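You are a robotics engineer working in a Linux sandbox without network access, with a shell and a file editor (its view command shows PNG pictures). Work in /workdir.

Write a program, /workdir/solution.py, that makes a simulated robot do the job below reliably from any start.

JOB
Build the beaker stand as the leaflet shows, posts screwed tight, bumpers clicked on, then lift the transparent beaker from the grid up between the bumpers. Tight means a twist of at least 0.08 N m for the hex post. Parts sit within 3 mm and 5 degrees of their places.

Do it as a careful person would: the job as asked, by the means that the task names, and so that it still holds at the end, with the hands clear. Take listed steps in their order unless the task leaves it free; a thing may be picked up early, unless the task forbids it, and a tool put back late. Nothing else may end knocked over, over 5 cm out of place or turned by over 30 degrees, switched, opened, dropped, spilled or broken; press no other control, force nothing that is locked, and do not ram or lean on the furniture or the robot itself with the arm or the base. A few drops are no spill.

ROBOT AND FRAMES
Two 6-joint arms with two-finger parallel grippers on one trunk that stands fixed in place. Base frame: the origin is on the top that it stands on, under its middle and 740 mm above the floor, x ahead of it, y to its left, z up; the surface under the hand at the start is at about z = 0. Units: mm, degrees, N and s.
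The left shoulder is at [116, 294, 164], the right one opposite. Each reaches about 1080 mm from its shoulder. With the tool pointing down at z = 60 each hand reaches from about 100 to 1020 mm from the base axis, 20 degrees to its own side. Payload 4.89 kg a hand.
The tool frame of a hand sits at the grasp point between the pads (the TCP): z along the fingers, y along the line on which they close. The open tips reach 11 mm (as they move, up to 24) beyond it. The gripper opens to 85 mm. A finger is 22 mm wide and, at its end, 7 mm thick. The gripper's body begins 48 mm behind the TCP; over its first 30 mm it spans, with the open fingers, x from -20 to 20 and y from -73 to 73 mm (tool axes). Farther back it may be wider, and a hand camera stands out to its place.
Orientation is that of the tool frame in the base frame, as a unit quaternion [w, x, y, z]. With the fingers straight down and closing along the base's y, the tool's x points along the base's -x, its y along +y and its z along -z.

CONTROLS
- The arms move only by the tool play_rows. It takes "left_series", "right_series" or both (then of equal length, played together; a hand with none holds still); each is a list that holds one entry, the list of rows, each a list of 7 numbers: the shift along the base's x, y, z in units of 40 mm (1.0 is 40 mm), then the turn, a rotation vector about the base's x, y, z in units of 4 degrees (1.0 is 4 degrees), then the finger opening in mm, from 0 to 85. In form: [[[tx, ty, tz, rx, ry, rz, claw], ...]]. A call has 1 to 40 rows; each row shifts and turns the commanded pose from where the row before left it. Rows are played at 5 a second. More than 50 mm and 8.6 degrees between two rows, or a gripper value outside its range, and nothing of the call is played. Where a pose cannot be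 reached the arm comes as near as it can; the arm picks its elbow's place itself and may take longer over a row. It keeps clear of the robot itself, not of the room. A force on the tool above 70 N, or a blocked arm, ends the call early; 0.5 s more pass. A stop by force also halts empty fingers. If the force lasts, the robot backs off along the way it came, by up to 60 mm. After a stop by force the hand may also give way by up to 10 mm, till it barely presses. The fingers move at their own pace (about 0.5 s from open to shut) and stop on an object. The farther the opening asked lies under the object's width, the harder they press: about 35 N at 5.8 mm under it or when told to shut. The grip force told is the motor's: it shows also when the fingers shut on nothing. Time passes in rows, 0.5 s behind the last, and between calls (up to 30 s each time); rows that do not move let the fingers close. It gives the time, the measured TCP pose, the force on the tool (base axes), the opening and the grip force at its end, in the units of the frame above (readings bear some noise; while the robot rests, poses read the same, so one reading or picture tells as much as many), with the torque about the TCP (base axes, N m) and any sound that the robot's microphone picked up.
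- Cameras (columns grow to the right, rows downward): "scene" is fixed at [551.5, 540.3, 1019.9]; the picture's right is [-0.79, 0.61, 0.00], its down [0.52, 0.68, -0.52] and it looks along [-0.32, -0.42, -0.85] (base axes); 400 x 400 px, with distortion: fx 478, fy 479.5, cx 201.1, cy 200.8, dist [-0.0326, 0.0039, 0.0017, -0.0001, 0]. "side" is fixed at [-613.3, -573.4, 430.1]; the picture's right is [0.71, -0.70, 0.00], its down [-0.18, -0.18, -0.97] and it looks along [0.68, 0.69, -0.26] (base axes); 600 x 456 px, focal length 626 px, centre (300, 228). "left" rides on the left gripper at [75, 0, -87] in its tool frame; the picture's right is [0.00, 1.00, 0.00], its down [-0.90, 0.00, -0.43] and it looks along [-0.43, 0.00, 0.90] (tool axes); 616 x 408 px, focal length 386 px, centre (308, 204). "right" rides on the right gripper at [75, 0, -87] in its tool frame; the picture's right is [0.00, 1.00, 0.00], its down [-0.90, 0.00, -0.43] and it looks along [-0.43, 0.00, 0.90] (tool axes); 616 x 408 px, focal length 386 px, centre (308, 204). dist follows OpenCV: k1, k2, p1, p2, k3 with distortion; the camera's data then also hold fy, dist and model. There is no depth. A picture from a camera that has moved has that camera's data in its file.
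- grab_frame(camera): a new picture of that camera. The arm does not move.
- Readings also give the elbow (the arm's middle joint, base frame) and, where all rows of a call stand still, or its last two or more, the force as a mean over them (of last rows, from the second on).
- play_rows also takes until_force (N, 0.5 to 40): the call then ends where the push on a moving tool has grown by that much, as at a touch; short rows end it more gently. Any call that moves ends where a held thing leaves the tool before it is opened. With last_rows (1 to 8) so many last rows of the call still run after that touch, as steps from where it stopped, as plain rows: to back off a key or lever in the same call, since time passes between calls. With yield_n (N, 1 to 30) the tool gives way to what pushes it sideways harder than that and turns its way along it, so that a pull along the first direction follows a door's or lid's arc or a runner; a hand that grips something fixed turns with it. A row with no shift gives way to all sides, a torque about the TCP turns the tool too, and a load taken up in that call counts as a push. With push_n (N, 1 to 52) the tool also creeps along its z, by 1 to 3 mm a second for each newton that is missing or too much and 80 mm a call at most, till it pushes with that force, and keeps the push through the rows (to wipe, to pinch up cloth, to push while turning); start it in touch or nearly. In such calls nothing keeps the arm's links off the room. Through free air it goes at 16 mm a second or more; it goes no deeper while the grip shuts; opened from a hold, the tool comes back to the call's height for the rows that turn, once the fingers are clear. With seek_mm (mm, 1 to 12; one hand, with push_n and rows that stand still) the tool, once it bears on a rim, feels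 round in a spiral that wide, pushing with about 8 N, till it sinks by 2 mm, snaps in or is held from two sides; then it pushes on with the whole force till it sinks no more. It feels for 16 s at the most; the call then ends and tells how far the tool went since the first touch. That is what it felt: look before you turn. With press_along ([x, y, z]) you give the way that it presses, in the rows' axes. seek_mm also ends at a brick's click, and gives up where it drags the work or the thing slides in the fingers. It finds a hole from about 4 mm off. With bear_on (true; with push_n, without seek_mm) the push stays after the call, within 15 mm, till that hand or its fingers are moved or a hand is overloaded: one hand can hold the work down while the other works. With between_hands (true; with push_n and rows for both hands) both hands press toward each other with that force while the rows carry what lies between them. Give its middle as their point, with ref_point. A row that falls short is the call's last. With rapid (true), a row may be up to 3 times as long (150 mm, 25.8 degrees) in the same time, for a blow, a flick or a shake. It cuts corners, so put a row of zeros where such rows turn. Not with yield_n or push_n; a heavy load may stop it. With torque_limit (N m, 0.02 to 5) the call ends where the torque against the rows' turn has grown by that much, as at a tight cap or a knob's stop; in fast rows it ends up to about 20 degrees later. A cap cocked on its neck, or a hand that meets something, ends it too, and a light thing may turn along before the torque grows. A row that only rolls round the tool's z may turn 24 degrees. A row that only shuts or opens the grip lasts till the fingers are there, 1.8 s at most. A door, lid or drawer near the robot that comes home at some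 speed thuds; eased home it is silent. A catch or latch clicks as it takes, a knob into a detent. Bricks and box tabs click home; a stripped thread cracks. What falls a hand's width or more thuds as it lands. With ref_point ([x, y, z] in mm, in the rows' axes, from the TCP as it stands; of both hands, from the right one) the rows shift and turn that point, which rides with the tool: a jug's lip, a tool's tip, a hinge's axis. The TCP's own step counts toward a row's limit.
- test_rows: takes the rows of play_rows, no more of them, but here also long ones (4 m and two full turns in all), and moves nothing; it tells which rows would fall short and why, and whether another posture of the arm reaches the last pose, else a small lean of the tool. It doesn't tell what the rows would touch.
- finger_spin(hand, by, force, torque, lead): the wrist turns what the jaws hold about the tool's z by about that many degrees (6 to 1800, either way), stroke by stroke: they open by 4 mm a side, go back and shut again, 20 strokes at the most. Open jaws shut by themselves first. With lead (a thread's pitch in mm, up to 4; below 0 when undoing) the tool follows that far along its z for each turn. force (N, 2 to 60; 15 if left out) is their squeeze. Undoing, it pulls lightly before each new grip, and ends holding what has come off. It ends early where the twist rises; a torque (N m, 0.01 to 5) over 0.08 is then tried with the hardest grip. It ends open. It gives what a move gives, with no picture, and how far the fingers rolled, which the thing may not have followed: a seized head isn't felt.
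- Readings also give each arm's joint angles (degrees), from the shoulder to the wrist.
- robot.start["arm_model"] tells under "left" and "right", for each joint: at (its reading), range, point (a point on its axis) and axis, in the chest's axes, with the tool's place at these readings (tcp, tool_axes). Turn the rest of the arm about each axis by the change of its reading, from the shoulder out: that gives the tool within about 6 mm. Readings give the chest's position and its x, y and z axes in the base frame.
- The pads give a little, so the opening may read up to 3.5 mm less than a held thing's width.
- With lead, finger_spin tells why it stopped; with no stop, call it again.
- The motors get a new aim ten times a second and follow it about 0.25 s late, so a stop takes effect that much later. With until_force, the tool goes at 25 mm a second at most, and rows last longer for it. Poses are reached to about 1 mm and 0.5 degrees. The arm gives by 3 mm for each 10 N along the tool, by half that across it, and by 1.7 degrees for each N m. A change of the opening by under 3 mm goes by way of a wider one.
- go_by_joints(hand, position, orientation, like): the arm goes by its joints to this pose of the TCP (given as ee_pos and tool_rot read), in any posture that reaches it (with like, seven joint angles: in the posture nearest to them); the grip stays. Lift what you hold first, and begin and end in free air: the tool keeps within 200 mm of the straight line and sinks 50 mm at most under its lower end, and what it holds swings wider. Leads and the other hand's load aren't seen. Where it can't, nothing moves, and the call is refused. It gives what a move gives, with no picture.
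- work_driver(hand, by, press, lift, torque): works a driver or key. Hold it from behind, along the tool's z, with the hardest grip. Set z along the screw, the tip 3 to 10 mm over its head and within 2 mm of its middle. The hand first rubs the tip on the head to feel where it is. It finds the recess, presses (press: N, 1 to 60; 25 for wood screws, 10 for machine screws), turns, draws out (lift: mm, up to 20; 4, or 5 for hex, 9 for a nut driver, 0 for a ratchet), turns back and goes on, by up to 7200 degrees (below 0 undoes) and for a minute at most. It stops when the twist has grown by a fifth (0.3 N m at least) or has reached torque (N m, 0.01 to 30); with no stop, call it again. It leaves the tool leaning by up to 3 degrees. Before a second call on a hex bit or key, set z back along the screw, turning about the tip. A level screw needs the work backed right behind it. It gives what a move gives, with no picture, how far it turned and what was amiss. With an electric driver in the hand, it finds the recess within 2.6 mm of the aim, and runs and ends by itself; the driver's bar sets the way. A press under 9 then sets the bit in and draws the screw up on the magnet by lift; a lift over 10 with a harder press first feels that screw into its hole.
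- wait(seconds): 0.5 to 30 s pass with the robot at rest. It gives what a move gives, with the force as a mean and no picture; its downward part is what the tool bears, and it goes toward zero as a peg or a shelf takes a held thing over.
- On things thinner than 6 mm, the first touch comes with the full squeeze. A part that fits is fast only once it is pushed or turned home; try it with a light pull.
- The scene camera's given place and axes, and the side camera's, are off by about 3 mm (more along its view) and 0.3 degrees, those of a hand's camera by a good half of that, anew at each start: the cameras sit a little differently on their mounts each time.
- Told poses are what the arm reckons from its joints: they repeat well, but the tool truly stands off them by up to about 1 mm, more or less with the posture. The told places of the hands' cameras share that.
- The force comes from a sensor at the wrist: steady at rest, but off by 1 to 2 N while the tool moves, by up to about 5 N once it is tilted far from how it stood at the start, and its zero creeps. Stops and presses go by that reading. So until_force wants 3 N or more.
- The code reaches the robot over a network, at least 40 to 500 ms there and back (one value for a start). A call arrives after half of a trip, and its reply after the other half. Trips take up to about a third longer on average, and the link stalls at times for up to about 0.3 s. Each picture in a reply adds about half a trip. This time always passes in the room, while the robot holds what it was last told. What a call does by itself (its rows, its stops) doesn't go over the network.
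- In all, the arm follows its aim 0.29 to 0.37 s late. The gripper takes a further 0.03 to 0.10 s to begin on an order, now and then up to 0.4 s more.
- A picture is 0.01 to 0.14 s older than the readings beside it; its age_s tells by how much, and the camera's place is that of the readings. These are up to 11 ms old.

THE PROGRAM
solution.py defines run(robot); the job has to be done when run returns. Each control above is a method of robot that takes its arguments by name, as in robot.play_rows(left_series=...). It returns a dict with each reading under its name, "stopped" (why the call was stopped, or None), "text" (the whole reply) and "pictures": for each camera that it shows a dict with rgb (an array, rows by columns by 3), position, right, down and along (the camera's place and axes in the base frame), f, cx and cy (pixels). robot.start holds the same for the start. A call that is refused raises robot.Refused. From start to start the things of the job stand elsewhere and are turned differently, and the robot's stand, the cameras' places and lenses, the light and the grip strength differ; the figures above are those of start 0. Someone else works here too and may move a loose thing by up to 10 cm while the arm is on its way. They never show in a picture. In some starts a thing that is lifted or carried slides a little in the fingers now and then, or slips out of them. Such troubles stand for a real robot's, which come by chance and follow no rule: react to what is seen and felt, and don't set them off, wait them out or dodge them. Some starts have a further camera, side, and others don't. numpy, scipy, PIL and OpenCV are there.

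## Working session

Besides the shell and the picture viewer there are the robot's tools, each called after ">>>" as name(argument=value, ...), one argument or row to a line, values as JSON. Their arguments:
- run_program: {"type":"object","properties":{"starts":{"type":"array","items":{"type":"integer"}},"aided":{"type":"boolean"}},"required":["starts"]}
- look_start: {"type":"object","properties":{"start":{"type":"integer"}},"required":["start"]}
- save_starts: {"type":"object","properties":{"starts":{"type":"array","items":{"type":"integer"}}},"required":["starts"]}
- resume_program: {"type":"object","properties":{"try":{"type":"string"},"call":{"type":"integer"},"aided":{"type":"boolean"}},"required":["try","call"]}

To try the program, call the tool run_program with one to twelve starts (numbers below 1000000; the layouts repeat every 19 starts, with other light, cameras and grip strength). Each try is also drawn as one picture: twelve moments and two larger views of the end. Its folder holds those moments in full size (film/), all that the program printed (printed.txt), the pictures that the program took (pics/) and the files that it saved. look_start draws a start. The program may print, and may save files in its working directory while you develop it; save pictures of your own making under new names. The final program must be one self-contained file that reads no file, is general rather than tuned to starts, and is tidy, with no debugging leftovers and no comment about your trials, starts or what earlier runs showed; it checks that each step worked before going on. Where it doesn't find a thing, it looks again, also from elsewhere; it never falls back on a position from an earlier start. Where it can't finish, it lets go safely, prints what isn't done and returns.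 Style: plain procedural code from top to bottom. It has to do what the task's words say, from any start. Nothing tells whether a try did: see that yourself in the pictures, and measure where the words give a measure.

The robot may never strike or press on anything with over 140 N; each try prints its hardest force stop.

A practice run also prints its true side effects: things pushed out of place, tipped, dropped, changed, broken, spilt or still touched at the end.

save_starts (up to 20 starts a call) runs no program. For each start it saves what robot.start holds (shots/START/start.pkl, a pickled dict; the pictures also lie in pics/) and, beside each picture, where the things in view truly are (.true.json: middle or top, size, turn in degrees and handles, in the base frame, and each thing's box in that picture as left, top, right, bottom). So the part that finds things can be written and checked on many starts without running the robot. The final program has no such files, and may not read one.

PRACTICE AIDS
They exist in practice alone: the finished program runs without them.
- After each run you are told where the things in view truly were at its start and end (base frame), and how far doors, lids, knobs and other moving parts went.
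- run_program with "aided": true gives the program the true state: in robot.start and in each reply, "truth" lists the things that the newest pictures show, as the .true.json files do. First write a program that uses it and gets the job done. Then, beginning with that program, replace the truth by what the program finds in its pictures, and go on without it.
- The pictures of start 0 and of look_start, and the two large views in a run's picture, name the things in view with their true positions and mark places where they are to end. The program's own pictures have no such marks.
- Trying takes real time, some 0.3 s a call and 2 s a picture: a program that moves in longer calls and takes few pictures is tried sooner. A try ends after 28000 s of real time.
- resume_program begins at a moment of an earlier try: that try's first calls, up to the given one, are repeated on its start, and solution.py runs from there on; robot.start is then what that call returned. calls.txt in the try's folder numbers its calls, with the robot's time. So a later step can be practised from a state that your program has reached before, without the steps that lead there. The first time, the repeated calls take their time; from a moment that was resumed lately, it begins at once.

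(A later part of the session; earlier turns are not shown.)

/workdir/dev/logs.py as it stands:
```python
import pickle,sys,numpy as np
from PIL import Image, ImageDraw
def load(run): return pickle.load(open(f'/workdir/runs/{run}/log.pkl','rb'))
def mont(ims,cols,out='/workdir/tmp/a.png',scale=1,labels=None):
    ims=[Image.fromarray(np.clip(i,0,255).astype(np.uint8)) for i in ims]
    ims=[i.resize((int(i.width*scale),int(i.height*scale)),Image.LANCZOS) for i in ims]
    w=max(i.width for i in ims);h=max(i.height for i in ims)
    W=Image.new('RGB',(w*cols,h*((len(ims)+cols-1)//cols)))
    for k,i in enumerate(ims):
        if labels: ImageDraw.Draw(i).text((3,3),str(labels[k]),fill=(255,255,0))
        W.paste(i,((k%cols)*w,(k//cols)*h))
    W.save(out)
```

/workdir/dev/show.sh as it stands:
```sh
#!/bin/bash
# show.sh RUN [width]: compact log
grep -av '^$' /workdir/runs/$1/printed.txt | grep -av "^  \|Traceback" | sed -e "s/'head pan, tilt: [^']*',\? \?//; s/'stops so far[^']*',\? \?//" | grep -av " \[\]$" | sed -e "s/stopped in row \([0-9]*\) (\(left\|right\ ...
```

```bash
cd /workdir && head -c 29000 src/j_work.py
```

```text
# --------------------------------------------------------------- picking up

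WIDTH = {"hex post": 19.0, "spacer": 18.0, "bumper": 16.5, "beaker": 20.0}
TIP_HOLD = {"hex post": 55.0, "spacer": 55.0, "bumper": 35.0}   # from the foot to the TCP of a hand that takes over


def in_hand(hand):
    """The held part, in the base frame."""
    return dict(held[hand], frame=joined(tool(hand), held[hand]["frame"]))


def spins(kind):
    return range(30, 390, 60) if kind == "hex post" else range(0, 360, 15)


def hold_of(pose, cost, width, slack=16.0):
    return dict(pose=pose, cost=cost, width=width, opening=min(width + slack, OPEN))


def standing_holds(kind, pitches):
    """Holds in the frame of a standing small part."""
    pads = ((13.0, 0.0),) if kind == "bumper" else ((24.0, 0.0), (39.0, 4.0))
    for spin, pitch, aside in grid(spins(kind), pitches, (0, -6, 6)):
        rot = yawed(spin) @ turn([0, pitch, 0]) @ DOWN
        for pad, cost in pads:
            middle = (pad + abs(pitch) / 8) * UP + aside * yawed(spin)[:, 0]
            yield hold_of((middle - 15 * rot[:, 2], rot), cost + abs(pitch) / 4 + abs(aside) / 2, WIDTH[kind])


def lying_holds(kind):
    """Holds in the frame of a lying part, x down. The cheap ones are near its foot and leave its tip
    to the other hand; the others, across it anywhere or by its ends, serve to get it into the open."""
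    length, width = KINDS[kind]["length"], 22.0 if kind == "hex post" else WIDTH[kind]
    spots = {-3.5: 0, 10: 10, 22: 11} if kind == "bumper" else {13: 0, 3: 3, 25: 10, 35: 10, 45: 10, 55: 11}
    for flip, pitch, roll, deep in grid((0, 180), (0, -15, 15, -30, 30), (0, -12, 12), (6.5, 3.5)):
        rot = yawed(roll) @ turn([0, 90 + pitch, 0]) @ yawed(flip)
        cost = abs(pitch) / 4 + abs(roll) / 4 + 6.5 - deep
        for along, slack in grid(list(spots), (14, 8)):
            pose = along * UP + (deep - tip_reach(width)) * rot[:, 2], rot
            yield hold_of(pose, cost + spots[along] + (14 - slack) / 2, width, slack)
    for flip, roll, aside in grid((-90, 90), (0, -15, 15, -30, 30), (0, -4, 4, -7, 7)):
        rot = yawed(roll) @ turn([0, 90, 0]) @ yawed(flip)
        pose = length / 2 * UP + aside * rot[:, 0] + (6 - abs(roll) / 8 - tip_reach(length)) * rot[:, 2], rot
        yield hold_of(pose, 11 + abs(roll) / 4 + abs(aside) / 2, length, 12)


def tab_holds():
    """Holds in the frame of a deck."""
    for side, flip, along, pitch in grid((0, 180), (-90, 90), (0, -14, 14), (0, -10, 10, -20, 20)):
        pads = yawed(side) @ [DECK_HALF - TAB_THICK / 2, along, 11 + abs(pitch) / 8]
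        rot = yawed(side + flip) @ turn([0, pitch, 0]) @ DOWN
        yield hold_of(backed((pads, rot), 15), abs(along) / 2 + abs(pitch) / 4, TAB_THICK)


def times_tried(pose):
    return sum(np.linalg.norm(pose[0] - position) < 20 and np.trace(pose[1] @ rot.T) > 2.9 for position, rot in tried)


def holds_on(hand, part):
    """The ways to take hold of the part; those like one that has been tried cost more."""
    kind, frame = part["kind"], part["frame"]
    if kind in DECKS:
        load = lifted(bulk(part)[:, :2], SHOULDER_HEIGHT)
        holds = [dict(hold, cost=hold["cost"] + max(0, 30 - shoulder_gap(hand, joined(frame, hold["pose"]), load)))
                 for hold in tab_holds()]
    elif kind == "beaker":
        goal = goal_at(hand, kind, MIDDLE[0], STEPS[kind]["turns"][0])
        holds = [hold_of(backed((HANDLE_FOOT + (-pitch / 4, 0, 5), turn([0, pitch, 0]) @ yawed(flip) @ DOWN), 15),
                         pitch / 2, WIDTH[kind]) for flip, pitch in grid((0, 180), (0, 7, 14))]
        holds = [hold for hold in holds if abs(wrist_roll(hand, *joined(goal, hold["pose"]))) < 155]
    elif is_upright(part):
        holds = standing_holds(kind, (0, -12, 12, -24, 24, -36, 36))
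    elif tilt(frame[1][:, 2]) > 145:
        frame, holds = joined(frame, (KINDS[kind]["length"] * UP, DOWN)), standing_holds(kind, (0, -12, -24, -36))
    else:
        frame, holds = (frame[0], along_axes(frame[1][:, 2])), lying_holds(kind)
    holds = [dict(hold, pose=joined(frame, hold["pose"])) for hold in holds]
    return [dict(hold, cost=hold["cost"] + 8 * times_tried(hold["pose"])) for hold in holds]


def take_hold(robot, hand, part, hold):
    """Shuts the fingers on the part and checks that it is between them."""
    width = set_jaws(robot, hand, 0)
    if not 0.8 * hold["width"] - 1 < width < hold["width"] + 4:
        set_jaws(robot, hand, hold["opening"])
        raise Trouble(f"the fingers did not shut on the {part['kind']}")
    origin, rot = joined(inverse(tool(hand)), part["frame"])
    if part["kind"] in SMALL and abs(rot[1, 2]) < 0.7:
        origin, rot = origin * [1, 0, 1], aligning(rot[:, 2], rot[:, 2] * [1, 0, 1]) @ rot
    held[hand] = dict(kind=part["kind"], frame=(origin, rot), width=width, place=place_of(part),
                      fallen=part["kind"] in SMALL and rot[2, 2] > -0.7)


def grasp(robot, hand, part):
    """Takes hold of a loose part, after a last look from above it. Tells whether there was room."""
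    kind = part["kind"]
    park(robot, OTHER[hand])
    hold = best_hold(robot, hand, holds_on(hand, part), without_peg(obstacles(but=part), part["frame"][0]))
    if hold is None or not travel(robot, hand, raised(hold["pose"], 85 if kind in SMALL else 70), hold["opening"]):
        return False
    spread = 1.5 * np.eye(6)[[0, 1] if kind == "beaker" else [0, 1, 5]]
    again = resighted(matcher([look(robot, hand)], kind, close=True), part, spread,
                      within(part["frame"], centre_of(part)))
    shift = centre_of(again) - centre_of(part)
    if again["score"] < (0.4 if times_doubted(part) else 0.6) * LEAST[kind] or np.linalg.norm(shift) > 5:
        raise Trouble(f"the {kind} is no longer where it was seen")
    pose = hold["pose"][0] + shift / 2, hold["pose"][1]
    tried.append(pose)
    move(robot, hand, [raised(pose, 65), pose], step=5, until_force=6)
    take_hold(robot, hand, dict(part, frame=(part["frame"][0] + shift / 2, part["frame"][1])), hold)
    forget(loose, part)
    return True


def check_hold(robot, hand, *more_eyes):
    """Looks at the held part and notes how far it has slid down and, if it hangs to one side, turned."""
    pose, part = tool(hand), in_hand(hand)
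    (origin, rot), kind = part["frame"], part["kind"]
    if kind == "beaker":        # it hangs by the top of its handle, and its glass distorts the view
        return
    match = matcher([look(robot, eye) for eye in (hand, *more_eyes)], kind)
    lopsided = kind in DECKS or part["fallen"]
    pads, closing = placed(pose, 15 * UP), pose[1][:, 1]
    aside, ahead, rise, angle = grid((-0.5, 0, 0.5), (-1.2, 0, 1.2) if part["fallen"] else (0,),
                                     np.arange(-40, 16, 1.0), range(-40, 41, 2) if lopsided else (0,)).T
    turns = Rotation.from_rotvec(angle[:, None] * closing, degrees=True).as_matrix()
    origins = pads + turns @ (origin - pads) + rise[:, None] * UP + ahead[:, None] * np.cross(closing, UP)
    rots = turns @ rot
    scores = sum(match(origins + aside[:, None] * closing, rots, layer) for layer in ("soft", "sharp")) / 2
    scores -= np.abs(rise) / 2000 + np.abs(angle) / 300
    guesses = [dict(part, score=0.1)]
    for _ in range(5):
        k = np.argmax(scores)
        guesses.append(dict(part, frame=(origins[k], rots[k]), score=scores[k]))
        scores[(np.abs(rise - rise[k]) < 3) & (np.abs(angle - angle[k]) < 5)] = -1
    if lopsided:
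        spread = np.kron(np.eye(2), pose[1].T) * np.array([0.8, 0.4, 0.8, 0.5, 0.8, 0.6])[:, None]
        guesses = [dict(part, score=0.17)] + [resighted(match, each, spread, within(each["frame"], pads))
                                              for each in guesses]
    best = max(guesses, key=lambda each: each["score"] - np.linalg.norm(turn_vector(each["frame"][1] @ rot.T)) / 300)
    held[hand]["frame"] = joined(inverse(pose), best["frame"])


def can_pass(part):
    """Whether a held part that has fallen is held across its foot, so that another hand can take its tip."""
    if part["kind"] not in SMALL:
        return False
    axis = part["frame"][1][:, 2]
    tips = placed(part["frame"], (TIP_HOLD[part["kind"]] - tip_reach(part["width"])) * UP)
    return abs(axis[0]) > 0.8 and tips[0] * np.sign(axis[0]) + 11 * min(axis[2], 0) > 12


def hand_over(robot, hand):
    """Passes a part that was picked up lying to the other hand, which takes it from its tip."""
    taker, kind = OTHER[hand], held[hand]["kind"]
    axis, own = unit([0, -SIDE[hand], 1]), held[hand]["frame"][1][:, 2]
    rots = [Rotation.align_vectors([axis, (sense, 0, 0)], [own, (0, 1, 0)])[0].as_matrix() for sense in (-1, 1)]
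    meeting = np.array([stand[hand][0][0] + 125, 0, 200])
    if not any(travel(robot, hand, raised((meeting, min(rots, key=lambda rot: rot[2, 2])), by)) for by in (0, 60)):
        raise Trouble("the hands find no way to each other")

    def pose_on(part):
        return max((joined(part["frame"], (TIP_HOLD[kind] * UP, yawed(spin) @ DOWN)) for spin in spins(kind)),
                   key=lambda pose: pose[1][:, 0] @ tool(hand)[1][:, 2])

    hold = hold_of(pose_on(in_hand(hand)), 0, WIDTH[kind])
    set_jaws(robot, taker, hold["opening"])
    move(robot, taker, [raised(backed(hold["pose"], 200), 40), backed(hold["pose"], 70)])
    check_hold(robot, hand, taker)
    move(robot, taker, [backed(pose_on(in_hand(hand)), 60)], step=10, degrees=4)
    part = resighted(matcher([look(robot, taker)], kind), in_hand(hand), np.eye(6)[:3])
    if part["score"] < LEAST[kind]:
        raise Trouble(f"the {taker} hand does not see the {kind} that it is to take")
    move(robot, taker, [backed(pose_on(part), 55), pose_on(part)], step=4, until_force=5)
    take_hold(robot, taker, part, hold)
    let_go(robot, hand)
    move(robot, hand, [backed(tool(hand), 120)], step=15)
    park(robot, hand)
    return taker


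def place_of(part):
    """The free place on the stand where the part already sits; None if it sits on none."""
    kind, (origin, rot) = part["kind"], joined(inverse(stand["left"]), part["frame"])
    step = STEPS[kind]
    turned = kind in SMALL or min(abs(wrapped(heading(rot[:, 0]) - angle)) for angle in step["turns"]) < 3
    low = -2.5 < origin[2] - step["height"] < (6 if kind == "hex post" else 3)
    level = tilt(rot[:, 2]) < (4 if kind in SMALL else 1.5)
    return next((place for place in free_places(kind)
                 if turned and low and level and apart(origin, place) < 3 and kind != "beaker"), None)


def free_places(kind):
    return [place for place in STEPS[kind]["places"]
            if not any(part["kind"] == kind and (part["place"] == place).all() for part in fitted)]


def hands_for(spot):
    """The hands, the one on the spot's side of the table first."""
    return HANDS if spot[1] > (stand["left"][0][1] - 40) * spot[0] / 600 else HANDS[::-1]


def is_sure(part, doubted):
    """Whether a sighting from close by is good enough to reach for."""
    return part["score"] > LEAST[part["kind"]] + (0.05 if is_upright(part) else 0.11) - (0.03 if doubted else 0)


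def fetch(robot, part):
    """Takes a close look at the part and picks it up. Returns the hand that holds it."""
    kind, doubted = part["kind"], times_doubted(part)
    for _ in range(3):
        spot = centre_of(part)
        hands = hands_for(spot)[::-1 if doubted % 3 == 2 and abs(spot[1]) < 130 else 1]
        views = views_around(robot, hands[0], spot, 230 if kind in SMALL else 280)
        forget(loose, part)
        take_stock(views, spot, 130)
        near = [other for other in loose
                if other["kind"] == kind and is_sure(other, doubted) and apart(centre_of(other), spot) < 130]
        if not near:
            raise Trouble(f"a closer look shows no {kind} there")
        part = min(near, key=lambda other: apart(centre_of(other), spot))
        if apart(centre_of(part), spot) < 25:
            break
    hand = next((hand for hand in hands if grasp(robot, hand, part)), None)
    if hand is None:
        raise Trouble(f"there is no room to take hold of the {kind}")
    if held[hand]["place"] is None:
        move(robot, hand, [raised(tool(hand), 25)], step=6)
    return hand_over(robot, hand) if can_pass(held[hand]) else hand


# -------------------------------------------------------------- setting down

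def lower(robot, hand, briskly, slowly):
    """Goes down by these two stretches, or until the hand meets something."""
    steps = [3] * round(briskly / 3) + [1] * round(slowly)
    return play(robot, hand, [[0, 0, -step / 40, 0, 0, 0, 0] for step in steps], until_force=4)


def let_go(robot, hand):
    set_jaws(robot, hand, min(held.pop(hand)["width"] + 12, OPEN))


def hover_over(robot, hand, goals, height):
    """Carries the held part to that height over one of the goal frames and returns that frame;
    None if the hand has no room at any of them."""
    points = without_peg(obstacles(), goals[0][0])
    for _ in range(3):
        before = held[hand]["frame"]
        holds = [dict(hold_of(joined(goal, inverse(before)), 0, held[hand]["width"], 12), goal=goal) for goal in goals]
        hold = best_hold(robot, hand, holds, points)
        if hold is None or not travel(robot, hand, raised(hold["pose"], height)):
            return None
        check_hold(robot, hand)
        if np.linalg.norm(turn_vector(held[hand]["frame"][1] @ before[1].T)) < 10:
            break
    move(robot, hand, [raised(joined(hold["goal"], inverse(held[hand]["frame"])), height)], step=8, degrees=3)
    return hold["goal"]


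def resting_frame(part):
    """How a held part comes to rest at the origin: standing if it is held so, else lying
    or, if it is on its head, aslant so that it topples."""
    if not part["fallen"]:
        return np.zeros(3), np.eye(3)
    (origin, rot), axis = part["frame"], part["frame"][1][:, 2]
    lean = 0 if abs(axis[1]) > 0.7 else 45 if axis[2] > 0.7 else np.degrees(np.arctan(axis[2] / axis[0]))
    pose = np.zeros(3), turn([0, lean, 0]) @ DOWN
    tips = grid((-13, 13), (0,), (tip_reach(part["width"]) + 1,))
    lowest = placed(pose, np.vstack([bulk(part), tips]))[:, 2].min()
    return joined((-at_height(placed(pose, middle_of(part)), lowest), pose[1]), (origin, rot))


def put_aside(robot, hand):
    """Sets the held part down on a bare stretch of the table, on the hand's own side."""
    kind, spots, rest = held[hand]["kind"], table["bare"], resting_frame(held[hand])
    reach = np.linalg.norm(spots[:, :2] - ARM_BASE * (1, SIDE[hand]), axis=1)
    spots = spots[(spots[:, 0] > 160) & (SIDE[hand] * spots[:, 1] > -100) & (reach > 280) & (reach < 680)]
    room = np.minimum(cKDTree(obstacles()[:, :2]).query(spots[:, :2])[0], cKDTree(table["taken"]).query(spots)[0] + 20)
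    worth = np.minimum(room, 80 if kind in SMALL else 120) - np.linalg.norm(spots - tool(hand)[0], axis=1) / 30
    for _ in range(12):
        spot = spots[np.argmax(worth)] + DECK_THICK * UP * (kind in DECKS)
        worth[np.linalg.norm(spots - spot, axis=1) < 40] = -np.inf
        goal = hover_over(robot, hand, [joined((spot, yawed(angle)), rest) for angle in range(0, 360, 30)], SLIDE + 5)
        if goal is not None:
            lower(robot, hand, SLIDE - 5, 25)
            loose.append(dict(kind=kind, frame=goal, score=0.5))
            let_go(robot, hand)
            move(robot, hand, [raised(tool(hand), 80)], step=15)
            return
    raise Trouble(f"there is no room to put the {kind} aside")


def goal_at(hand, kind, place, angle=0):
    origin, rot = joined(stand[hand], (lifted(place, STEPS[kind]["height"]), yawed(angle)))
    return origin + nudge[hand], rot


def seat(robot, hand, place):
    """Lowers the held part onto its place, feeling for the stud or the pins if it meets their ends.
    Tells whether it clicked."""
    kind = held[hand]["kind"]
    goals = [goal_at(hand, kind, place, angle) for angle in STEPS[kind]["turns"]]
    peg = STEPS[kind]["peg"]

    def is_high():
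        return in_hand(hand)["frame"][0][2] - goals[0][0][2] > {"hex post": 8, "beaker": 15}.get(kind, 5)

    for attempt in range(3):
        if hover_over(robot, hand, goals, peg + SLIDE) is None:
            raise Trouble(f"the {hand} hand has no room at the {kind}'s place")
        reply = lower(robot, hand, SLIDE - 5, peg + 12)
        touched, heard = reply["stopped"], reply["text"]
        if is_high():
            check_hold(robot, hand)
        if is_high() and kind != "beaker":
            heard += play(robot, hand, still(hand, 4), push_n=8, press_along=[0, 0, -1])["text"]
        if is_high() and (kind in SMALL or (kind in DECKS and attempt > 0)):
            heard += play(robot, hand, still(hand, 3), push_n=8, seek_mm=4, press_along=[0, 0, -1])["text"]
        if touched and not is_high():
            return "snap" in heard
        move(robot, hand, [raised(tool(hand), peg + 10)], step=6)
    mishaps.append(goals[0][0])
    raise Trouble(f"the {kind} does not go down onto its place")


def level_yaw(hand):
    """The tool's orientation with its lean taken out."""
    return yawed(lean_and_yaw(tool(hand)[1])[1]) @ DOWN


def screw_tight(robot, hand, foot):
    """Turns the hex post that stands on a stud between the open fingers until the twist rises."""
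    move(robot, hand, [(at_height(foot, PLATE_TOP + 56), level_yaw(hand))], step=3, degrees=3)
    for _ in range(3):
        reply = noted(robot.finger_spin(hand=hand, by=1260, force=15, torque=0.15, lead=1.25))
        jaws[hand] = reply[hand + "_opening"]
        if "twist" in reply["text"]:
            return True
    return False


def press_home(robot, hand, foot):
    """Presses on a bumper's head with shut fingers, so that it clicks if it has not yet."""
    top = foot + KINDS["bumper"]["length"] * UP
    move(robot, hand, [raised(tool(hand), 30), (top + 50 * UP, level_yaw(hand))], step=10, degrees=4)
    set_jaws(robot, hand, 0)
    lower(robot, hand, 12, 20)
    heard = play(robot, hand, still(hand, 5), push_n=15)["text"]
    return "snap" in heard or abs(tool(hand)[0][2] - tip_reach(0) - top[2] + 1) < 3


def fit(robot, hand):
    """Builds the held part into the stand."""
    kind, place, clicked = held[hand]["kind"], held[hand]["place"], False
    if place is None:
        about = cKDTree(np.vstack([ROBOT_BULK] + [bulk(part) for each in SMALL for part in likely(each)])[:, :2])
        place = max(free_places(kind), key=lambda place: min(about.query(goal_at(hand, kind, place)[0][:2])[0], 50))
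        clicked = seat(robot, hand, place)
    foot, rot = in_hand(hand)["frame"]
    goal = goal_at(hand, kind, place)[0]
    part = dict(kind=kind, frame=(goal, yawed(heading(rot[:, 0]))), place=place, score=0.5)
    loose.append(part)
    let_go(robot, hand)
    fast = True
    if kind == "hex post":
        fast = screw_tight(robot, hand, (foot + goal) / 2)
        nudge[hand] += fast * np.clip(at_height(tool(hand)[0] - goal, 0), -2, 2) / 2
    elif kind == "bumper" and not clicked:
        fast = press_home(robot, hand, goal)
    if not fast:
        raise Trouble(f"the {kind} is not fast")
    forget(loose, part)
    fitted.append(part)
    move(robot, hand, [raised(tool(hand), 75)], step=12)


def verify(robot, kind):
    """Looks at the parts of this kind on the stand. Those not seen in their places count as loose."""
    middle = placed(stand["left"], UP * (STEPS[kind]["height"] + 25))
    views = views_around(robot, "left", middle, 280 if kind == "beaker" else 250)
    for part in [part for part in fitted if part["kind"] == kind]:
        origin = goal_at("left", kind, part["place"])[0] - nudge["left"]
        rots = np.array([part["frame"][1] @ yawed(angle) for angle in range(0, 60 if kind == "hex post" else 1, 3)])
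        match = matcher(views, kind)
        rot = rots[np.argmax(match(np.tile(origin, (len(rots), 1)), rots, "sharp"))]
        spread = np.eye(6) if kind in DECKS else np.eye(6)[[0, 1, 2, 5]]
        seen = resighted(match, dict(part, frame=(origin, rot)), spread)
        astray = apart(seen["frame"][0], origin) > 2.7 or not -4 < seen["frame"][0][2] - origin[2] < 2.5
        if seen["score"] < 0.6 * LEAST[kind] or astray or tilt(seen["frame"][1][:, 2]) > 1.5:
            forget(fitted, part)
            loose.append(dict(seen, score=0.5))
    if missing(kind):
        raise Trouble(f"a look at the stand does not show each {kind} in its place")


# ------------------------------------------------------------------ the job

def recover(robot):
    """After a mishap: draws the hands back and sets down what they hold."""
    for hand in sorted(HANDS, key=lambda hand: hand in held):
        for attempt in range(3):
            try:
                pose = tool(hand)
                if attempt == 0 and pose[0][2] < 370:
                    meeting = hand not in held and np.linalg.norm(pose[0] - tool(OTHER[hand])[0]) < 200
                    play(robot, hand, rows_through(hand, [backed(pose, 70) if meeting else raised(pose, 70)], 10, 4))
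                if hand in held:
                    put_aside(robot, hand)
                elif OTHER[hand] in held:
                    park(robot, hand)
                break
            except (Trouble, robot.Refused) as trouble:
                print("While making room:", trouble)


def well_seen(kind):
    return [part for part in likely(kind) if part["score"] > LEAST[kind] + 0.07]


def look_again(robot, kind):
    """Looks round each place where something went wrong, and over the whole table if a part is lost."""
    while mishaps:
        spot = mishaps.pop()
        floor = max([20] + [part["frame"][0][2] for part in fitted if apart(part["frame"][0], spot) < 100])
        take_stock(views_around(robot, hands_for(spot)[0], at_height(spot, floor), 300), spot, 200)
        if len(well_seen(kind)) < missing(kind) and table["surveys"] < MOST_SURVEYS:
            survey(robot)


def next_part(robot, kind):
    """The loose part of this kind to take next, after a new survey if none is well seen."""
    parts = well_seen(kind)
    while not parts and table["surveys"] < MOST_SURVEYS:
        survey(robot)
        parts = likely(kind)
    if not likely(kind):
        raise Trouble(f"no {kind} is to be seen")
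    return min(parts or likely(kind), key=lambda part: (times_doubted(part), apart(centre_of(part), stand["left"][0])))


def in_the_way(part):
    """The nearest small part beside one that has defied the hands twice."""
    gap = cKDTree(bulk(part)).query
    others = [(gap(middle_of(other))[0], other) for kind in SMALL for other in well_seen(kind)
              if times_doubted(part) > max(1, times_doubted(other))]
    return next((other for distance, other in sorted(others, key=lambda each: each[0]) if distance < 60), None)


def hemmed_in(kind):
    """A loose part of a later step that the hands could hardly take once the stand has grown."""
    order = list(STEPS)
    for later in SMALL:
        grown = [bulk(dict(kind=each, frame=goal_at("left", each, place)))
                 for each in order[:order.index(later) + 1] for place in STEPS[each]["places"]]
        for part in likely(later) if order.index(later) > order.index(kind) else []:
            if apart(centre_of(part), stand["left"][0]) < 170 and not times_doubted(part):
                points = np.vstack([obstacles(but=part)] + grown)
                easy = [hold for hold in holds_on("left", part) if hold["cost"] < 10]
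                if all(len(roomy_holds(hand, easy, points, 6)) < 6 for hand in HANDS):
                    return part
    return None


def get_bearings(robot):
    """Finds the stand and the parts, trying again after a mishap."""
    for _ in range(3):
        try:
            for hand in HANDS:
                park(robot, hand)
            if len(stand) < len(HANDS):
                find_stand(robot)
            return survey(robot)
        except (Trouble, robot.Refused) as trouble:
            print("Trying again:", trouble)
            recover(robot)
    raise Trouble("the stand and its parts cannot be made out")


def build(robot, kind):
    """Does one step of the leaflet, trying again after each mishap."""
    for _ in range(14 + 4 * missing(kind)):
        part = None
        try:
            look_again(robot, kind)
            if not missing(kind):
                return verify(robot, kind)
            part = hemmed_in(kind) or next_part(robot, kind)
            part = in_the_way(part) or part
            hand = fetch(robot, part)
            if part["kind"] == kind and not held[hand]["fallen"]:
                fit(robot, hand)
            else:
                put_aside(robot, hand)
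        except (Trouble, robot.Refused) as trouble:
            print("Trying again:", trouble)
            doubts.extend([part] if part else [])
            recover(robot)
    raise Trouble(f"too many tries with the {kind}")


def run(robot):
    noted(robot.start)
    try:
        get_bearings(robot)
        for kind in STEPS:
            build(robot, kind)
        for hand in HANDS:
            park(robot, hand)
    except (Trouble, robot.Refused) as trouble:
        print("Stopped:", trouble)
        recover(robot)
    left = [f"{missing(kind)} x {kind}" for kind in STEPS if missing(kind)]
    print("Not done: " + ", ".join(left) if left else "The stand is built and the beaker stands on it.")
```

```bash
cd /workdir && dev/show.sh 027_start28 170 | tail -130
```

```text
[1041] stock cpu359 beaker [ 271.5 -261.9   92.2] t0 y43 s0.24; beaker [ 271.2 -261.8   90.6] t0 y43 s0.26; spacer [ 329.4 -241.3   21.5] t89 y81 s0.33
[1045]   resighted grasp spacer [ 329.5 -241.    21.5] t89 y81 s0.38 moved [ 0.1  0.3 -0. ]
[1047]   hold right [ 337.  -241.9   34. ] lean [ 4.3 29.8] yaw -7 spacer [  0.3 -34.8  14.5] ax [0.001, 1.0, 0.004] w68.8
[1048]   put_aside
[1053]   resighted check_hold spacer [ 494.1 -377.5   48.2] t90 y-58 s0.46 moved [ 1.2 -0.9 -1.4]
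[1053]   resighted check_hold spacer [ 494.1 -377.5   48.2] t90 y-59 s0.46 moved [ 0.6  0.2 -0.4]
[1053]   resighted check_hold spacer [ 494.1 -377.5   48.2] t90 y-59 s0.46 moved [ 0.6  0.1 -0.3]
[1053]   resighted check_hold spacer [ 494.1 -377.4   48.2] t90 y-58 s0.46 moved [ 0.6  0.2 -0.4]
[1053]   resighted check_hold spacer [ 494.1 -377.5   48.2] t90 y-59 s0.46 moved [ 0.6  0.1 -0.3]
[1053]   resighted check_hold spacer [ 494.2 -377.5   48.2] t90 y-58 s0.46 moved [ 0.6  0.2 -0.4]
[1053]   inhand spacer [ 494.1 -377.5   48.2] t90 y-59 s0.00 slid [-2.   0.6  1.8] truth-c [-1.1  1.5  1.8] yaw -59.0 tilt 91
[1055]    ['lower'] r [490.7, -375.1, 23.8] F [1.3, -0.8, 1.7] o 68.8 ['r25 touch']
[1057] FETCH t1890 spacer [ 492.  -376.     9.1] t90 y-60 s0.50
[1069] stock cpu366 spacer [ 490.  -373.7    9.2] t89 y29 s0.44
[1073]   resighted grasp spacer [ 490.3 -374.1    9.2] t89 y29 s0.44 moved [ 0.3 -0.3  0. ]
[1075]   hold right [ 471.  -384.5   27.2] lean [ 0.7 -0.3] yaw 29 spacer [12.8 -0.  18.2] ax [-1.0, 0.0, 0.0] w17.6
[1076]   hand_over
[1083]   resighted check_hold spacer [392.8  29.8 203. ] t46 y90 s0.45 moved [-0.1  2.4 -0. ]
[1083]   resighted check_hold spacer [392.8  29.8 203. ] t46 y89 s0.45 moved [-0.   1.2 -0. ]
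[1083]   resighted check_hold spacer [392.6  28.6 199.4] t37 y89 s0.31 moved [-0.2  1.4  0.6]
[1083]   resighted check_hold spacer [392.4  27.8 203.2] t48 y89 s0.35 moved [-0.5  0.3 -0.9]
[1083]   resighted check_hold spacer [392.6  29.5 203.1] t46 y90 s0.43 moved [-0.3  3.3  3. ]
[1083]   resighted check_hold spacer [392.4  25.5 195.5] t34 y89 s0.26 moved [-0.4  1.8 -0.4]
[1083]   inhand spacer [392.8  29.8 203. ] t46 y89 s0.00 slid [-1.6  0.2  1.1] truth-c [ 0.2 -1.8 -0. ] yaw -54.0 tilt 45
[1085]   resighted hand_over spacer [392.8  26.7 201.6] t46 y89 s0.37 moved [ 0.1 -3.2 -1.4]
[1087]   hold left [392.9  42.  216.2] lean [-45.7  -0.2] yaw -91 spacer [-0.3 -0.  55.6] ax [0.003, 0.0, -1.0] w17.9
[1091]   seat [-50.8  50.8]
[1096]   inhand spacer [218.  -49.3 158.1] t0 y120 s0.00 slid [ 0.  0. -1.] truth-c [-0.   0.3  0.9] yaw -32.0 tilt 0
[1098]    ['lower'] l [217.1, -49.1, 130.2] F [0.5, 0.7, 1.4] o 17.9 ['r30 touch']
[1098]   seated left [217.1 -49.1 130.2] lean [ 0. -0.] yaw -60 off [-0.3 -0.   0.5] False nudge [-0.2  0.2  0. ]
[1100]   verify
[1112]   resighted verify spacer [ 319.7 -151.   109.3] t0 y119 s0.41 moved [ 0.2 -0.1 -0.2]
[1112]   resighted verify spacer [318.9 -49.  109.6] t0 y-15 s0.42 moved [-0.4  0.3  0.1]
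[1112]   resighted verify spacer [ 217.6 -150.8  109.2] t0 y-31 s0.41 moved [-0.2  0.3 -0.3]
[1112]   resighted verify spacer [217.  -49.5 109.2] t0 y120 s0.44 moved [-0.6  0.  -0.3]
[1112] FETCH t1982 pinned deck [ 341.7 -452.9   13.5] t9 y-1 s0.44
[1126] stock cpu372 pinned deck [ 341.9 -452.9   14.3] t9 y-1 s0.49
[1130]   resighted grasp pinned deck [ 342.  -453.3   14.3] t9 y-1 s0.49 moved [ 0.  -0.4  0. ]
[1132]   hold right [ 413.4 -454.6   28.9] lean [0.4 8.8] yaw -91 pinned deck [  0.  -68.4  25.3] ax [0.002, 0.004, -1.0] w2.9
[1133]   seat [0. 0.]
[1140]   resighted check_hold pinned deck [267.2 -99.6 181.4] t1 y-180 s0.47 moved [-0.8  0.3 -1.6]
[1140]   resighted check_hold pinned deck [267.3 -99.6 184. ] t2 y-180 s0.35 moved [-0.7 -0.1  1. ]
[1140]   resighted check_hold pinned deck [267.2 -99.5 181.3] t1 y-180 s0.47 moved [-0.8  0.3  1.3]
[1140]   resighted check_hold pinned deck [267.3 -99.6 184.2] t2 y-180 s0.35 moved [-0.7 -0.2 -1.8]
[1140]   resighted check_hold pinned deck [267.4 -99.8 187.3] t6 y-180 s0.30 moved [-0.6 -1.4  3.3]
[1140]   resighted check_hold pinned deck [267.3 -99.6 183.1] t4 y-180 s0.30 moved [-0.7 -0.8  3. ]
[1140]   inhand pinned deck [267.2 -99.6 181.4] t1 y-180 s0.00 slid [-0.3  0.8  1.6] truth-c [ 0.8 -0.4  5.6] yaw -90.0 tilt 1
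[1142]    ['lower'] r [199.3, -100.2, 165.5] F [0.9, 0.1, -1.1] o 2.9 ['r27 touch']
[1142]   seated right [ 199.3 -100.2  165.5] lean [ 0.2 -0.8] yaw 90 off [-0.5  0.5  0.8] False nudge [0. 0. 0.]
[1144]   verify
[1158]   resighted verify pinned deck [268.6 -99.9 138.4] t0 y-180 s0.49 moved [-0.   0.3  0.4]
[1158] FETCH t2069 bumper [161.2 -43.4   8.9] t0 y0 s0.46
[1172] stock cpu377 bumper [160.1 -43.   10.8] t0 y0 s0.58; bumper [ 134.8 -109.6   10.4] t0 y0 s0.54
[1176]   resighted grasp bumper [160.3 -43.   10.8] t0 y-0 s0.55 moved [ 0.2 -0.   0. ]
[1178]   hold right [151.6 -44.8  29.3] lean [  3.  -11.9] yaw 15 bumper [-2.5 -0.  30.2] ax [-0.212, -0.0, -0.977] w16.8
[1179]   seat [41.9  0. ]
[1182] INJECTED DROP bumper row 8
Trying again: the bumper slipped out of the fingers
[1182]   recover
[1195] stock cpu380 beaker [ 271.2 -261.7   91.4] t0 y43 s0.25; bumper [233.6 -89.6 147.1] t90 y-46 s0.42
[1195] SURVEY ()
[1254] stock cpu381 beaker [ 271.2 -261.7   91.4] t0 y43 s0.25; bumper [233.6 -89.6 147.1] t90 y-46 s0.42; bumper [ 100.5 -220.7    9.1] t0 y0 s0.37; bumper [ 590.3 -545.
[1254] stock cpu391 beaker [ 271.3 -262.2   91.7] t0 y43 s0.29; bumper [234.3 -89.5 146.8] t91 y101 s0.42; bumper [ 155.3 -185.     9.8] t0 y0 s0.41; bumper [ 135.2 -110.
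[1254] FETCH t2182 bumper [234.3 -89.5 146.8] t91 y101 s0.42
Trying again: the right hand finds no place to look from
[1259]   recover
[1259] FETCH t2197 bumper [ 135.2 -110.     9.9] t0 y0 s0.38
Trying again: the right hand finds no place to look from
[1262]   recover
[1262] FETCH t2197 bumper [ 155.3 -185.     9.8] t0 y0 s0.41
Trying again: the right hand finds no place to look from
[1265]   recover
[1265] FETCH t2197 bumper [234.3 -89.5 146.8] t91 y101 s0.42
Trying again: the right hand finds no place to look from
[1268]   recover
[1268] FETCH t2197 bumper [ 135.2 -110.     9.9] t0 y0 s0.38
Trying again: the right hand finds no place to look from
[1271]   recover
[1271] FETCH t2197 bumper [ 155.3 -185.     9.8] t0 y0 s0.41
Trying again: the right hand finds no place to look from
[1274]   recover
[1274] FETCH t2197 bumper [234.3 -89.5 146.8] t91 y101 s0.42
[1286] stock cpu399 bumper [ 135.5 -110.1   10.3] t0 y0 s0.58; bumper [234.4 -89.7 146.1] t91 y98 s0.51; bumper [ 155.3 -185.     9.8] t0 y0 s0.48
[1290]   resighted grasp bumper [234.2 -89.4 146.1] t91 y99 s0.46 moved [-0.2  0.3  0. ]
[1292]   hold left [230.  -76.4 165.1] lean [0.9 0.3] yaw -75 bumper [-3.7  0.  18.7] ax [-1.0, -0.0, 0.001] w16.3
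[1293]   hand_over
[1300]   resighted check_hold bumper [392.7 -20.3 197.1] t43 y-92 s0.34 moved [-0.4  3.5  0.1]
[1300]   resighted check_hold bumper [392.6 -21.8 196.5] t37 y-90 s0.31 moved [-0.5 -0.4 -0.1]
[1300]   resighted check_hold bumper [392.7 -20.1 197.1] t43 y-90 s0.35 moved [-0.4  2.2 -0.3]
[1300]   resighted check_hold bumper [392.6 -23.3 198.6] t45 y-90 s0.30 moved [-0.5  1.9 -0.9]
[1300]   resighted check_hold bumper [392.5 -22.4 196.1] t33 y-89 s0.29 moved [-0.6  0.4  0.3]
[1300]   resighted check_hold bumper [393.1 -21.8 195.7] t23 y-90 s0.28 moved [ 0.1 -0.1 -0.1]
[1300]   inhand bumper [392.7 -20.1 197.1] t43 y-90 s0.00 slid [ 2.5 -0.3 -2.3] truth-c [ 0.3 -2.9  0.9] yaw -132.0 tilt 44
[1302]   resighted hand_over bumper [391.9 -18.5 196.1] t43 y-90 s0.34 moved [-0.8  1.7 -1. ]
[1304]   hold right [392.  -35.6 214.3] lean [43.2 -0.5] yaw 90 bumper [-0.   0.  35.5] ax [-0.005, 0.0, -1.0] w16.3
[1308]   seat [41.9  0. ]
[1313]   inhand bumper [310.3 -99.4 197.7] t0 y-180 s0.00 slid [-0.  0.  0.] truth-c [-2.3 -0.6  3.3] yaw 147.0 tilt 1
[1315]    ['lower'] r [309.3, -100.1, 182.2] F [2.0, -0.2, 1.1] o 16.3 ['r23 touch']
[1316]   inhand bumper [ 309.6 -100.1  146.2] t0 y-179 s0.00 slid [ 0.1  0.  11. ] truth-c [-2.6  0.1 13.8] yaw 148.0 tilt 1
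[1316]   seated right [ 309.3 -100.1  182.2] lean [ 0.  -0.6] yaw 1 off [-0.  -0.2 -4.8] False nudge [0. 0. 0.]
[1317]   press_home
[1320]    ['lower'] r [309.2, -99.9, 185.2] F [1.6, 0.1, 1.3] o 0.0 ['heard: snap', 'r22 touch']
[1323] FETCH t2295 bumper [ 135.5 -110.1   10.3] t0 y0 s0.58
Trying again: the right hand finds no way aside
[1323]   recover
[1324] FETCH t2298 bumper [ 155.3 -185.     9.8] t0 y0 s0.48
[1336] stock cpu403 bumper [ 154.1 -184.8   10.8] t0 y0 s0.58; bumper [  98.9 -220.4   10.2] t0 y0 s0.56; bumper [ 134.4 -109.7   10.3] t0 y0 s0.56; bumper [ 114.7 -241. 
[1340]   resighted grasp bumper [ 154.7 -184.9   10.8] t0 y-3 s0.51 moved [ 0.6 -0.1  0. ]
[1342]   hold right [ 146.5 -180.4   29.9] lean [ -5.8 -10.3] yaw -30 bumper [-2.8  0.  30.9] ax [-0.206, 0.0, -0.979] w16.8
[1343]   seat [ 0.  41.9]
[1348]   inhand bumper [268.1 -58.1 197.5] t0 y75 s0.00 slid [ 0.  0. -0.] truth-c [-0.1  0.1 -0.5] yaw -27.0 tilt 0
[1350]    ['lower'] r [261.3, -64.1, 169.8] F [1.5, 0.4, 1.0] o 16.8 ['heard: snap', 'r31 touch']
[1350]   seated right [261.3 -64.1 169.8] lean [ 8.4 -8.2] yaw 46 off [-0.1  0.5 -0.4] True nudge [0. 0. 0.]
[1352] FETCH t2350 bumper [  98.9 -220.4   10.2] t0 y0 s0.56
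[1355]   test: right: row 2, 3 (row 2: the arm would meet the robot's body; short by 16.0 mm and 5.0 degrees; no clear posture reaches the last
[1356]   test: right: row 3, 4 (row 3: the arm would meet the robot's body; short by 11.0 mm and 4.0 degrees; no clear posture reaches the last
[1359]    ['views_around'] r [120.1, -233.0, 197.5] F [1.8, 0.2, -0.5] o 84.8 ['r20 the arm was blocked (arm near the robo']
Trying again: the right hand stopped short: r20 the arm was blocked (arm near the robot's body); the commanded pose is now the measured one
[1359]   recover
[1373] stock cpu406 beaker [ 270.8 -261.6   91.8] t0 y43 s0.30; bumper [ 134.3 -110.    10.8] t0 y0 s0.59; bumper [  98.9 -220.1   10.8] t0 y0 s0.54
[1373] FETCH t2376 bumper [  98.9 -220.1   10.8] t0 y0 s0.54
[1376]   test: right: row 6, 7 (row 6: the arm would meet the robot's body; short by 17.0 mm and 39.0 degrees; no clear posture reaches the las
[1377]   test: right: row 5, 6, 7 (row 5: the arm would meet the robot's body; short by 2.0 mm and 5.0 degrees; no clear posture reaches the la
   (10 tests)
[1395] stock cpu407 bumper [ 134.2 -110.1   11.1] t0 y0 s0.56; bumper [  99.1 -220.2   11. ] t0 y0 s0.55
[1396]   test: right: row 6, 7 (row 6: the arm would meet the robot's body; short by 18.0 mm and 0.0 degrees; no clear posture reaches the last
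[1397]   test: right: row 6, 7 (row 6: the arm would meet the robot's body; short by 18.0 mm and 0.0 degrees; no clear posture reaches the last
   (4 tests)
cpu 408 pictures 283 calls 1401 rss 1118
RuntimeError: dev cap
```

```bash
cd /workdir && cat dev/hook.py dev/logs2.py
```

```text
# ======================= dev logging =======================
import pickle, time, sys, traceback
np.set_printoptions(precision=1, suppress=True)
_LOG=[]; _CALLS=[0]; _STACK=[]; _DROP=[]; _RNG=[]; _FAILS=[0]
def _p(*a): print('[%d]'%_CALLS[0],*a,flush=True)
def _fmt(part):
    f=part['frame']; return '%s %s t%.0f y%.0f s%.2f'%(part['kind'],centre_of(part).round(1),tilt(f[1][:,2]),heading(f[1][:,0]),part.get('score',0))
class _R:
    def __init__(s,r): s.r=r; s.start=r.start; s.Refused=r.Refused
    def __getattr__(s,n):
        def f(**k):
            _CALLS[0]+=1
            if _CALLS[0]>globals().get('RESUME_AT',0)+1400 or time.process_time()>700 or _FAILS[0]>7: raise RuntimeError('dev cap')
            if n=='play_rows' and _DROP:
                h='left' if 'left_series' in k else 'right'
                if h in held and 'lower' not in _STACK and 'put_aside' not in _STACK and any(any(r[:6]) for r in k[h+'_series'][0]):
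                    rows=[list(r) for r in k[h+'_series'][0]]
                    if _DROP[0]<len(rows):
                        rows=rows[:_DROP[0]]+[r[:6]+[held[h]['width']+14] for r in (rows[_DROP[0]:]+[[0.0]*7]*3)[:3]]+[[0.0]*7]*4
                        _p('INJECTED DROP',held[h]['kind'],'row',_DROP[0]); _DROP.clear(); k={h+'_series':[rows[-40:]]} if len(rows)<=40 else k
                    else: _DROP[0]-=len(rows)
            r=getattr(s.r,n)(**k)
            if n=='grab_frame':
                h=k['camera']; pic=dict(r['pictures'][h]); pic['rgb']=cv2.imencode('.jpg',np.asarray(pic['rgb']),[cv2.IMWRITE_JPEG_QUALITY,97,cv2.IMWRITE_JPEG_SAMPLING_FACTOR,cv2.IMWRITE_JPEG_SAMPLING_FACTOR_444])[1]
                _LOG.append(dict(call=_CALLS[0],hand=h,pic=pic,truth=r.get('truth'),stack=list(_STACK),S={a:b for a,b in readings.items() if a not in('pictures','truth','text')},held={a:dict(b) for a,b in held.items()},fitted=list(fitted),loose=list(loose)))
            elif n=='test_rows':
                if 'every row' not in r['text']: _p('  test:',r['text'].replace('\n',' | ')[:150])
            else:
                h='left' if 'left_series' in k or k.get('hand')=='left' else 'right'
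                extra=[l[:70] for l in r['text'].split('\n') if l and not l.startswith(('clock','left_','right_','chest')) and 'joints allow' not in l and not l.startswith(('head pan','stops so far'))]
                if extra: _p('  ',_STACK[-1:],h[0],r[h+'_ee_pos'],'F',r[h+'_force'],'o',r[h+'_opening'],extra)
            return r
        return f
def _wrap(name,before=None,after=None):
    g=globals()[name]
    def w(*a,**k):
        _STACK.append(name)
        try:
            if before: before(*a,**k)
            r=g(*a,**k)
            if after: after(r,*a,**k)
            return r
        finally: _STACK.pop()
    globals()[name]=w
def _held(hand):
    f=held[hand]['frame']; return '%s %s ax %s w%.1f'%(held[hand]['kind'],f[0],np.round(f[1][:,2],3).tolist(),held[hand]['width'])
def _tool(hand):
    p,R=tool(hand); l,y=lean_and_yaw(R); return '%s %s lean %s yaw %.0f'%(hand,p,l[:2],y)
def _state(*a,**k):
    _STATES[_CALLS[0]]=pickle.dumps(dict(mount=mount,stand=stand,table=table,loose=loose,fitted=fitted,held=held,jaws=jaws,nudge=nudge,doubts=doubts,mishaps=mishaps,arm=readings['arm_model']))
_STATES={}
_wrap('find_stand',None,lambda r,robot:_p('stand',[(h,stand[h][0],round(heading(stand[h][1][:,0]),2)) for h in HANDS]))
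_wrap('survey',lambda robot,*a:_p('SURVEY',a))
_wrap('take_stock',None,lambda r,views,middle,reach,*k:_p('stock cpu%.0f'%time.process_time(),'; '.join(_fmt(p) for p in loose if apart(centre_of(p),middle)<reach)))
_wrap('fetch',lambda robot,part:(_state(),_p('FETCH t%.0f'%readings['clock'],_fmt(part))))
_wrap('resighted',None,lambda r,views,part,*a:_p('  resighted',_STACK[-2],_fmt(r),'moved',centre_of(r)-centre_of(part)))
_wrap('take_hold',None,lambda r,robot,hand,*a:_p('  hold',_tool(hand),_held(hand)))
_wrap('seat',lambda robot,hand,place:_p('  seat',place),lambda r,robot,hand,place:_p('  seated',_tool(hand),'off',in_hand(hand)['frame'][0]-goal_at(hand,held[hand]['kind'],place)[0],r,'nudge',nudge[hand]))
for _n in ('views_around','grasp','park','hemmed_in','hand_over','put_aside','screw_tight','press_home','recover','lower','hover_over','verify','look_again'):
    if _n in globals(): _wrap(_n,(lambda n:lambda *a,**k:_p('  '+n))(_n) if _n in('hand_over','put_aside','press_home','recover','verify') else None)
_NAMES={'hex post':'hex post','spacer':'brass spacer','bumper':'guide bumper','plain deck':'plain deck','pinned deck':'pinned deck','beaker':'small transparent beaker'}
def _truth_held(r,robot,hand,*a):
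    if held[hand]['kind']=='beaker': return
    T=_LOG[-1]['truth']
    if not T: return _p('  inhand slid',held[hand]['frame'][0]-_BEFORE[0])
    part=dict(held[hand],frame=joined(tool(hand),held[hand]['frame'])); c=centre_of(part)
    own=[t for t in T if t['name']==_NAMES[part['kind']]]
    if own:
        t=min(own,key=lambda t:np.linalg.norm(np.array(t['centre'])-c))
        _p('  inhand',_fmt(part),'slid',held[hand]['frame'][0]-_BEFORE[0],'truth-c',np.array(t['centre'])-c,'yaw',t['yaw'],'tilt',t['tilt'])
_BEFORE=[0]
_wrap('check_hold',lambda robot,hand,*a:_BEFORE.__setitem__(0,held[hand]['frame'][0]),_truth_held)
def _arm_drop(r,robot,hand,part,*a):
    _DROP.clear(); kind=part['kind']; plan=globals().get('DROPS',{})
    if not _RNG: _RNG.append(np.random.default_rng(int(abs(stand['left'][0].sum())*1000)))
    if plan.get(kind,[0,0])[1]>0 and not held[hand]['fallen'] and _RNG[0].random()<plan[kind][0]:
        plan[kind][1]-=1; _DROP.append(int(_RNG[0].integers(10,45 if kind in DECKS else 27)))
_wrap('take_hold',None,_arm_drop)
_wrap('recover',lambda *a:_FAILS.__setitem__(0,_FAILS[0]+1))
_wrap('fit',None,lambda *a:_FAILS.__setitem__(0,0))
_run=run
def run(robot):
    R=_R(robot)
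    try:
        if 'RESUME' in globals():
            st=pickle.loads(RESUME); noted(robot.start); readings['arm_model']=st['arm']; _CALLS[0]=RESUME_AT
            for n in ('mount','stand','table','held','jaws','nudge'): globals()[n].update(st[n])
            loose[:]=st['loose']; fitted[:]=st['fitted']; doubts[:]=st['doubts']
            noted(R.wait(seconds=0.5))
            globals()['get_bearings']=lambda r:None
            bd=build; first=[1]
            def bd2(r,k):
                if missing(k) or not first: first.clear(); bd(r,k)
            globals()['build']=bd2
        _run(R)
    finally:
        pickle.dump(dict(log=_LOG,mount=mount,stand=stand,table=table,states=_STATES,arm=readings.get('arm_model')),open('log.pkl','wb'))
        import resource; print('cpu %.0f pictures %d calls %d rss %d'%(time.process_time(),len(_LOG),_CALLS[0],resource.getrusage(0).ru_maxrss/1024))
        print(' '*1700)
import sys; sys.path.insert(0,'/workdir/dev')
import pickle,numpy as np,cv2,glob
import core as C
from logs import mont
np.set_printoptions(precision=1,suppress=True)
def load(run):
    D=pickle.load(open(glob.glob(f'/workdir/runs/{run}*/log.pkl')[0] if '_' not in run else f'/workdir/runs/{run}/log.pkl','rb'))
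    C.mount.update(D['mount']); C.stand.update(D['stand']); C.table.update(D['table']); C.readings['arm_model']=D['arm']
    return D
def rgb(e): return cv2.imdecode(e['pic']['rgb'],1)
def view(e):
    pic=dict(e['pic'],rgb=rgb(e)); h=e['hand']; C.readings.update(e['S'])
    return C.with_edges(C.view_of(h,{'pictures':{h:pic}}),e['S'][h+'_opening'])
def state(e):
    C.readings.update(e['S']); C.loose[:]=e['loose']; C.fitted[:]=e['fitted']; C.held.clear(); C.held.update(e['held'])
def between(D,a,b): return [e for e in D['log'] if a<=e['call']<=b]
if __name__=='__main__':
    D=load(sys.argv[1]); E=between(D,int(sys.argv[2]),int(sys.argv[3]))
    n=len(E); mont([rgb(e) for e in E],min(n,3 if n<10 else 4),scale=0.75 if n<10 else 0.55,labels=['%d %s'%(e['call'],e['stack'][-1:]) for e in E])
    for e in E:
        if len(sys.argv)>4: print(e['call'],[(t['centre'],t['yaw'],t['tilt']) for t in e['truth'] or [] if sys.argv[4] in t['name']])
```

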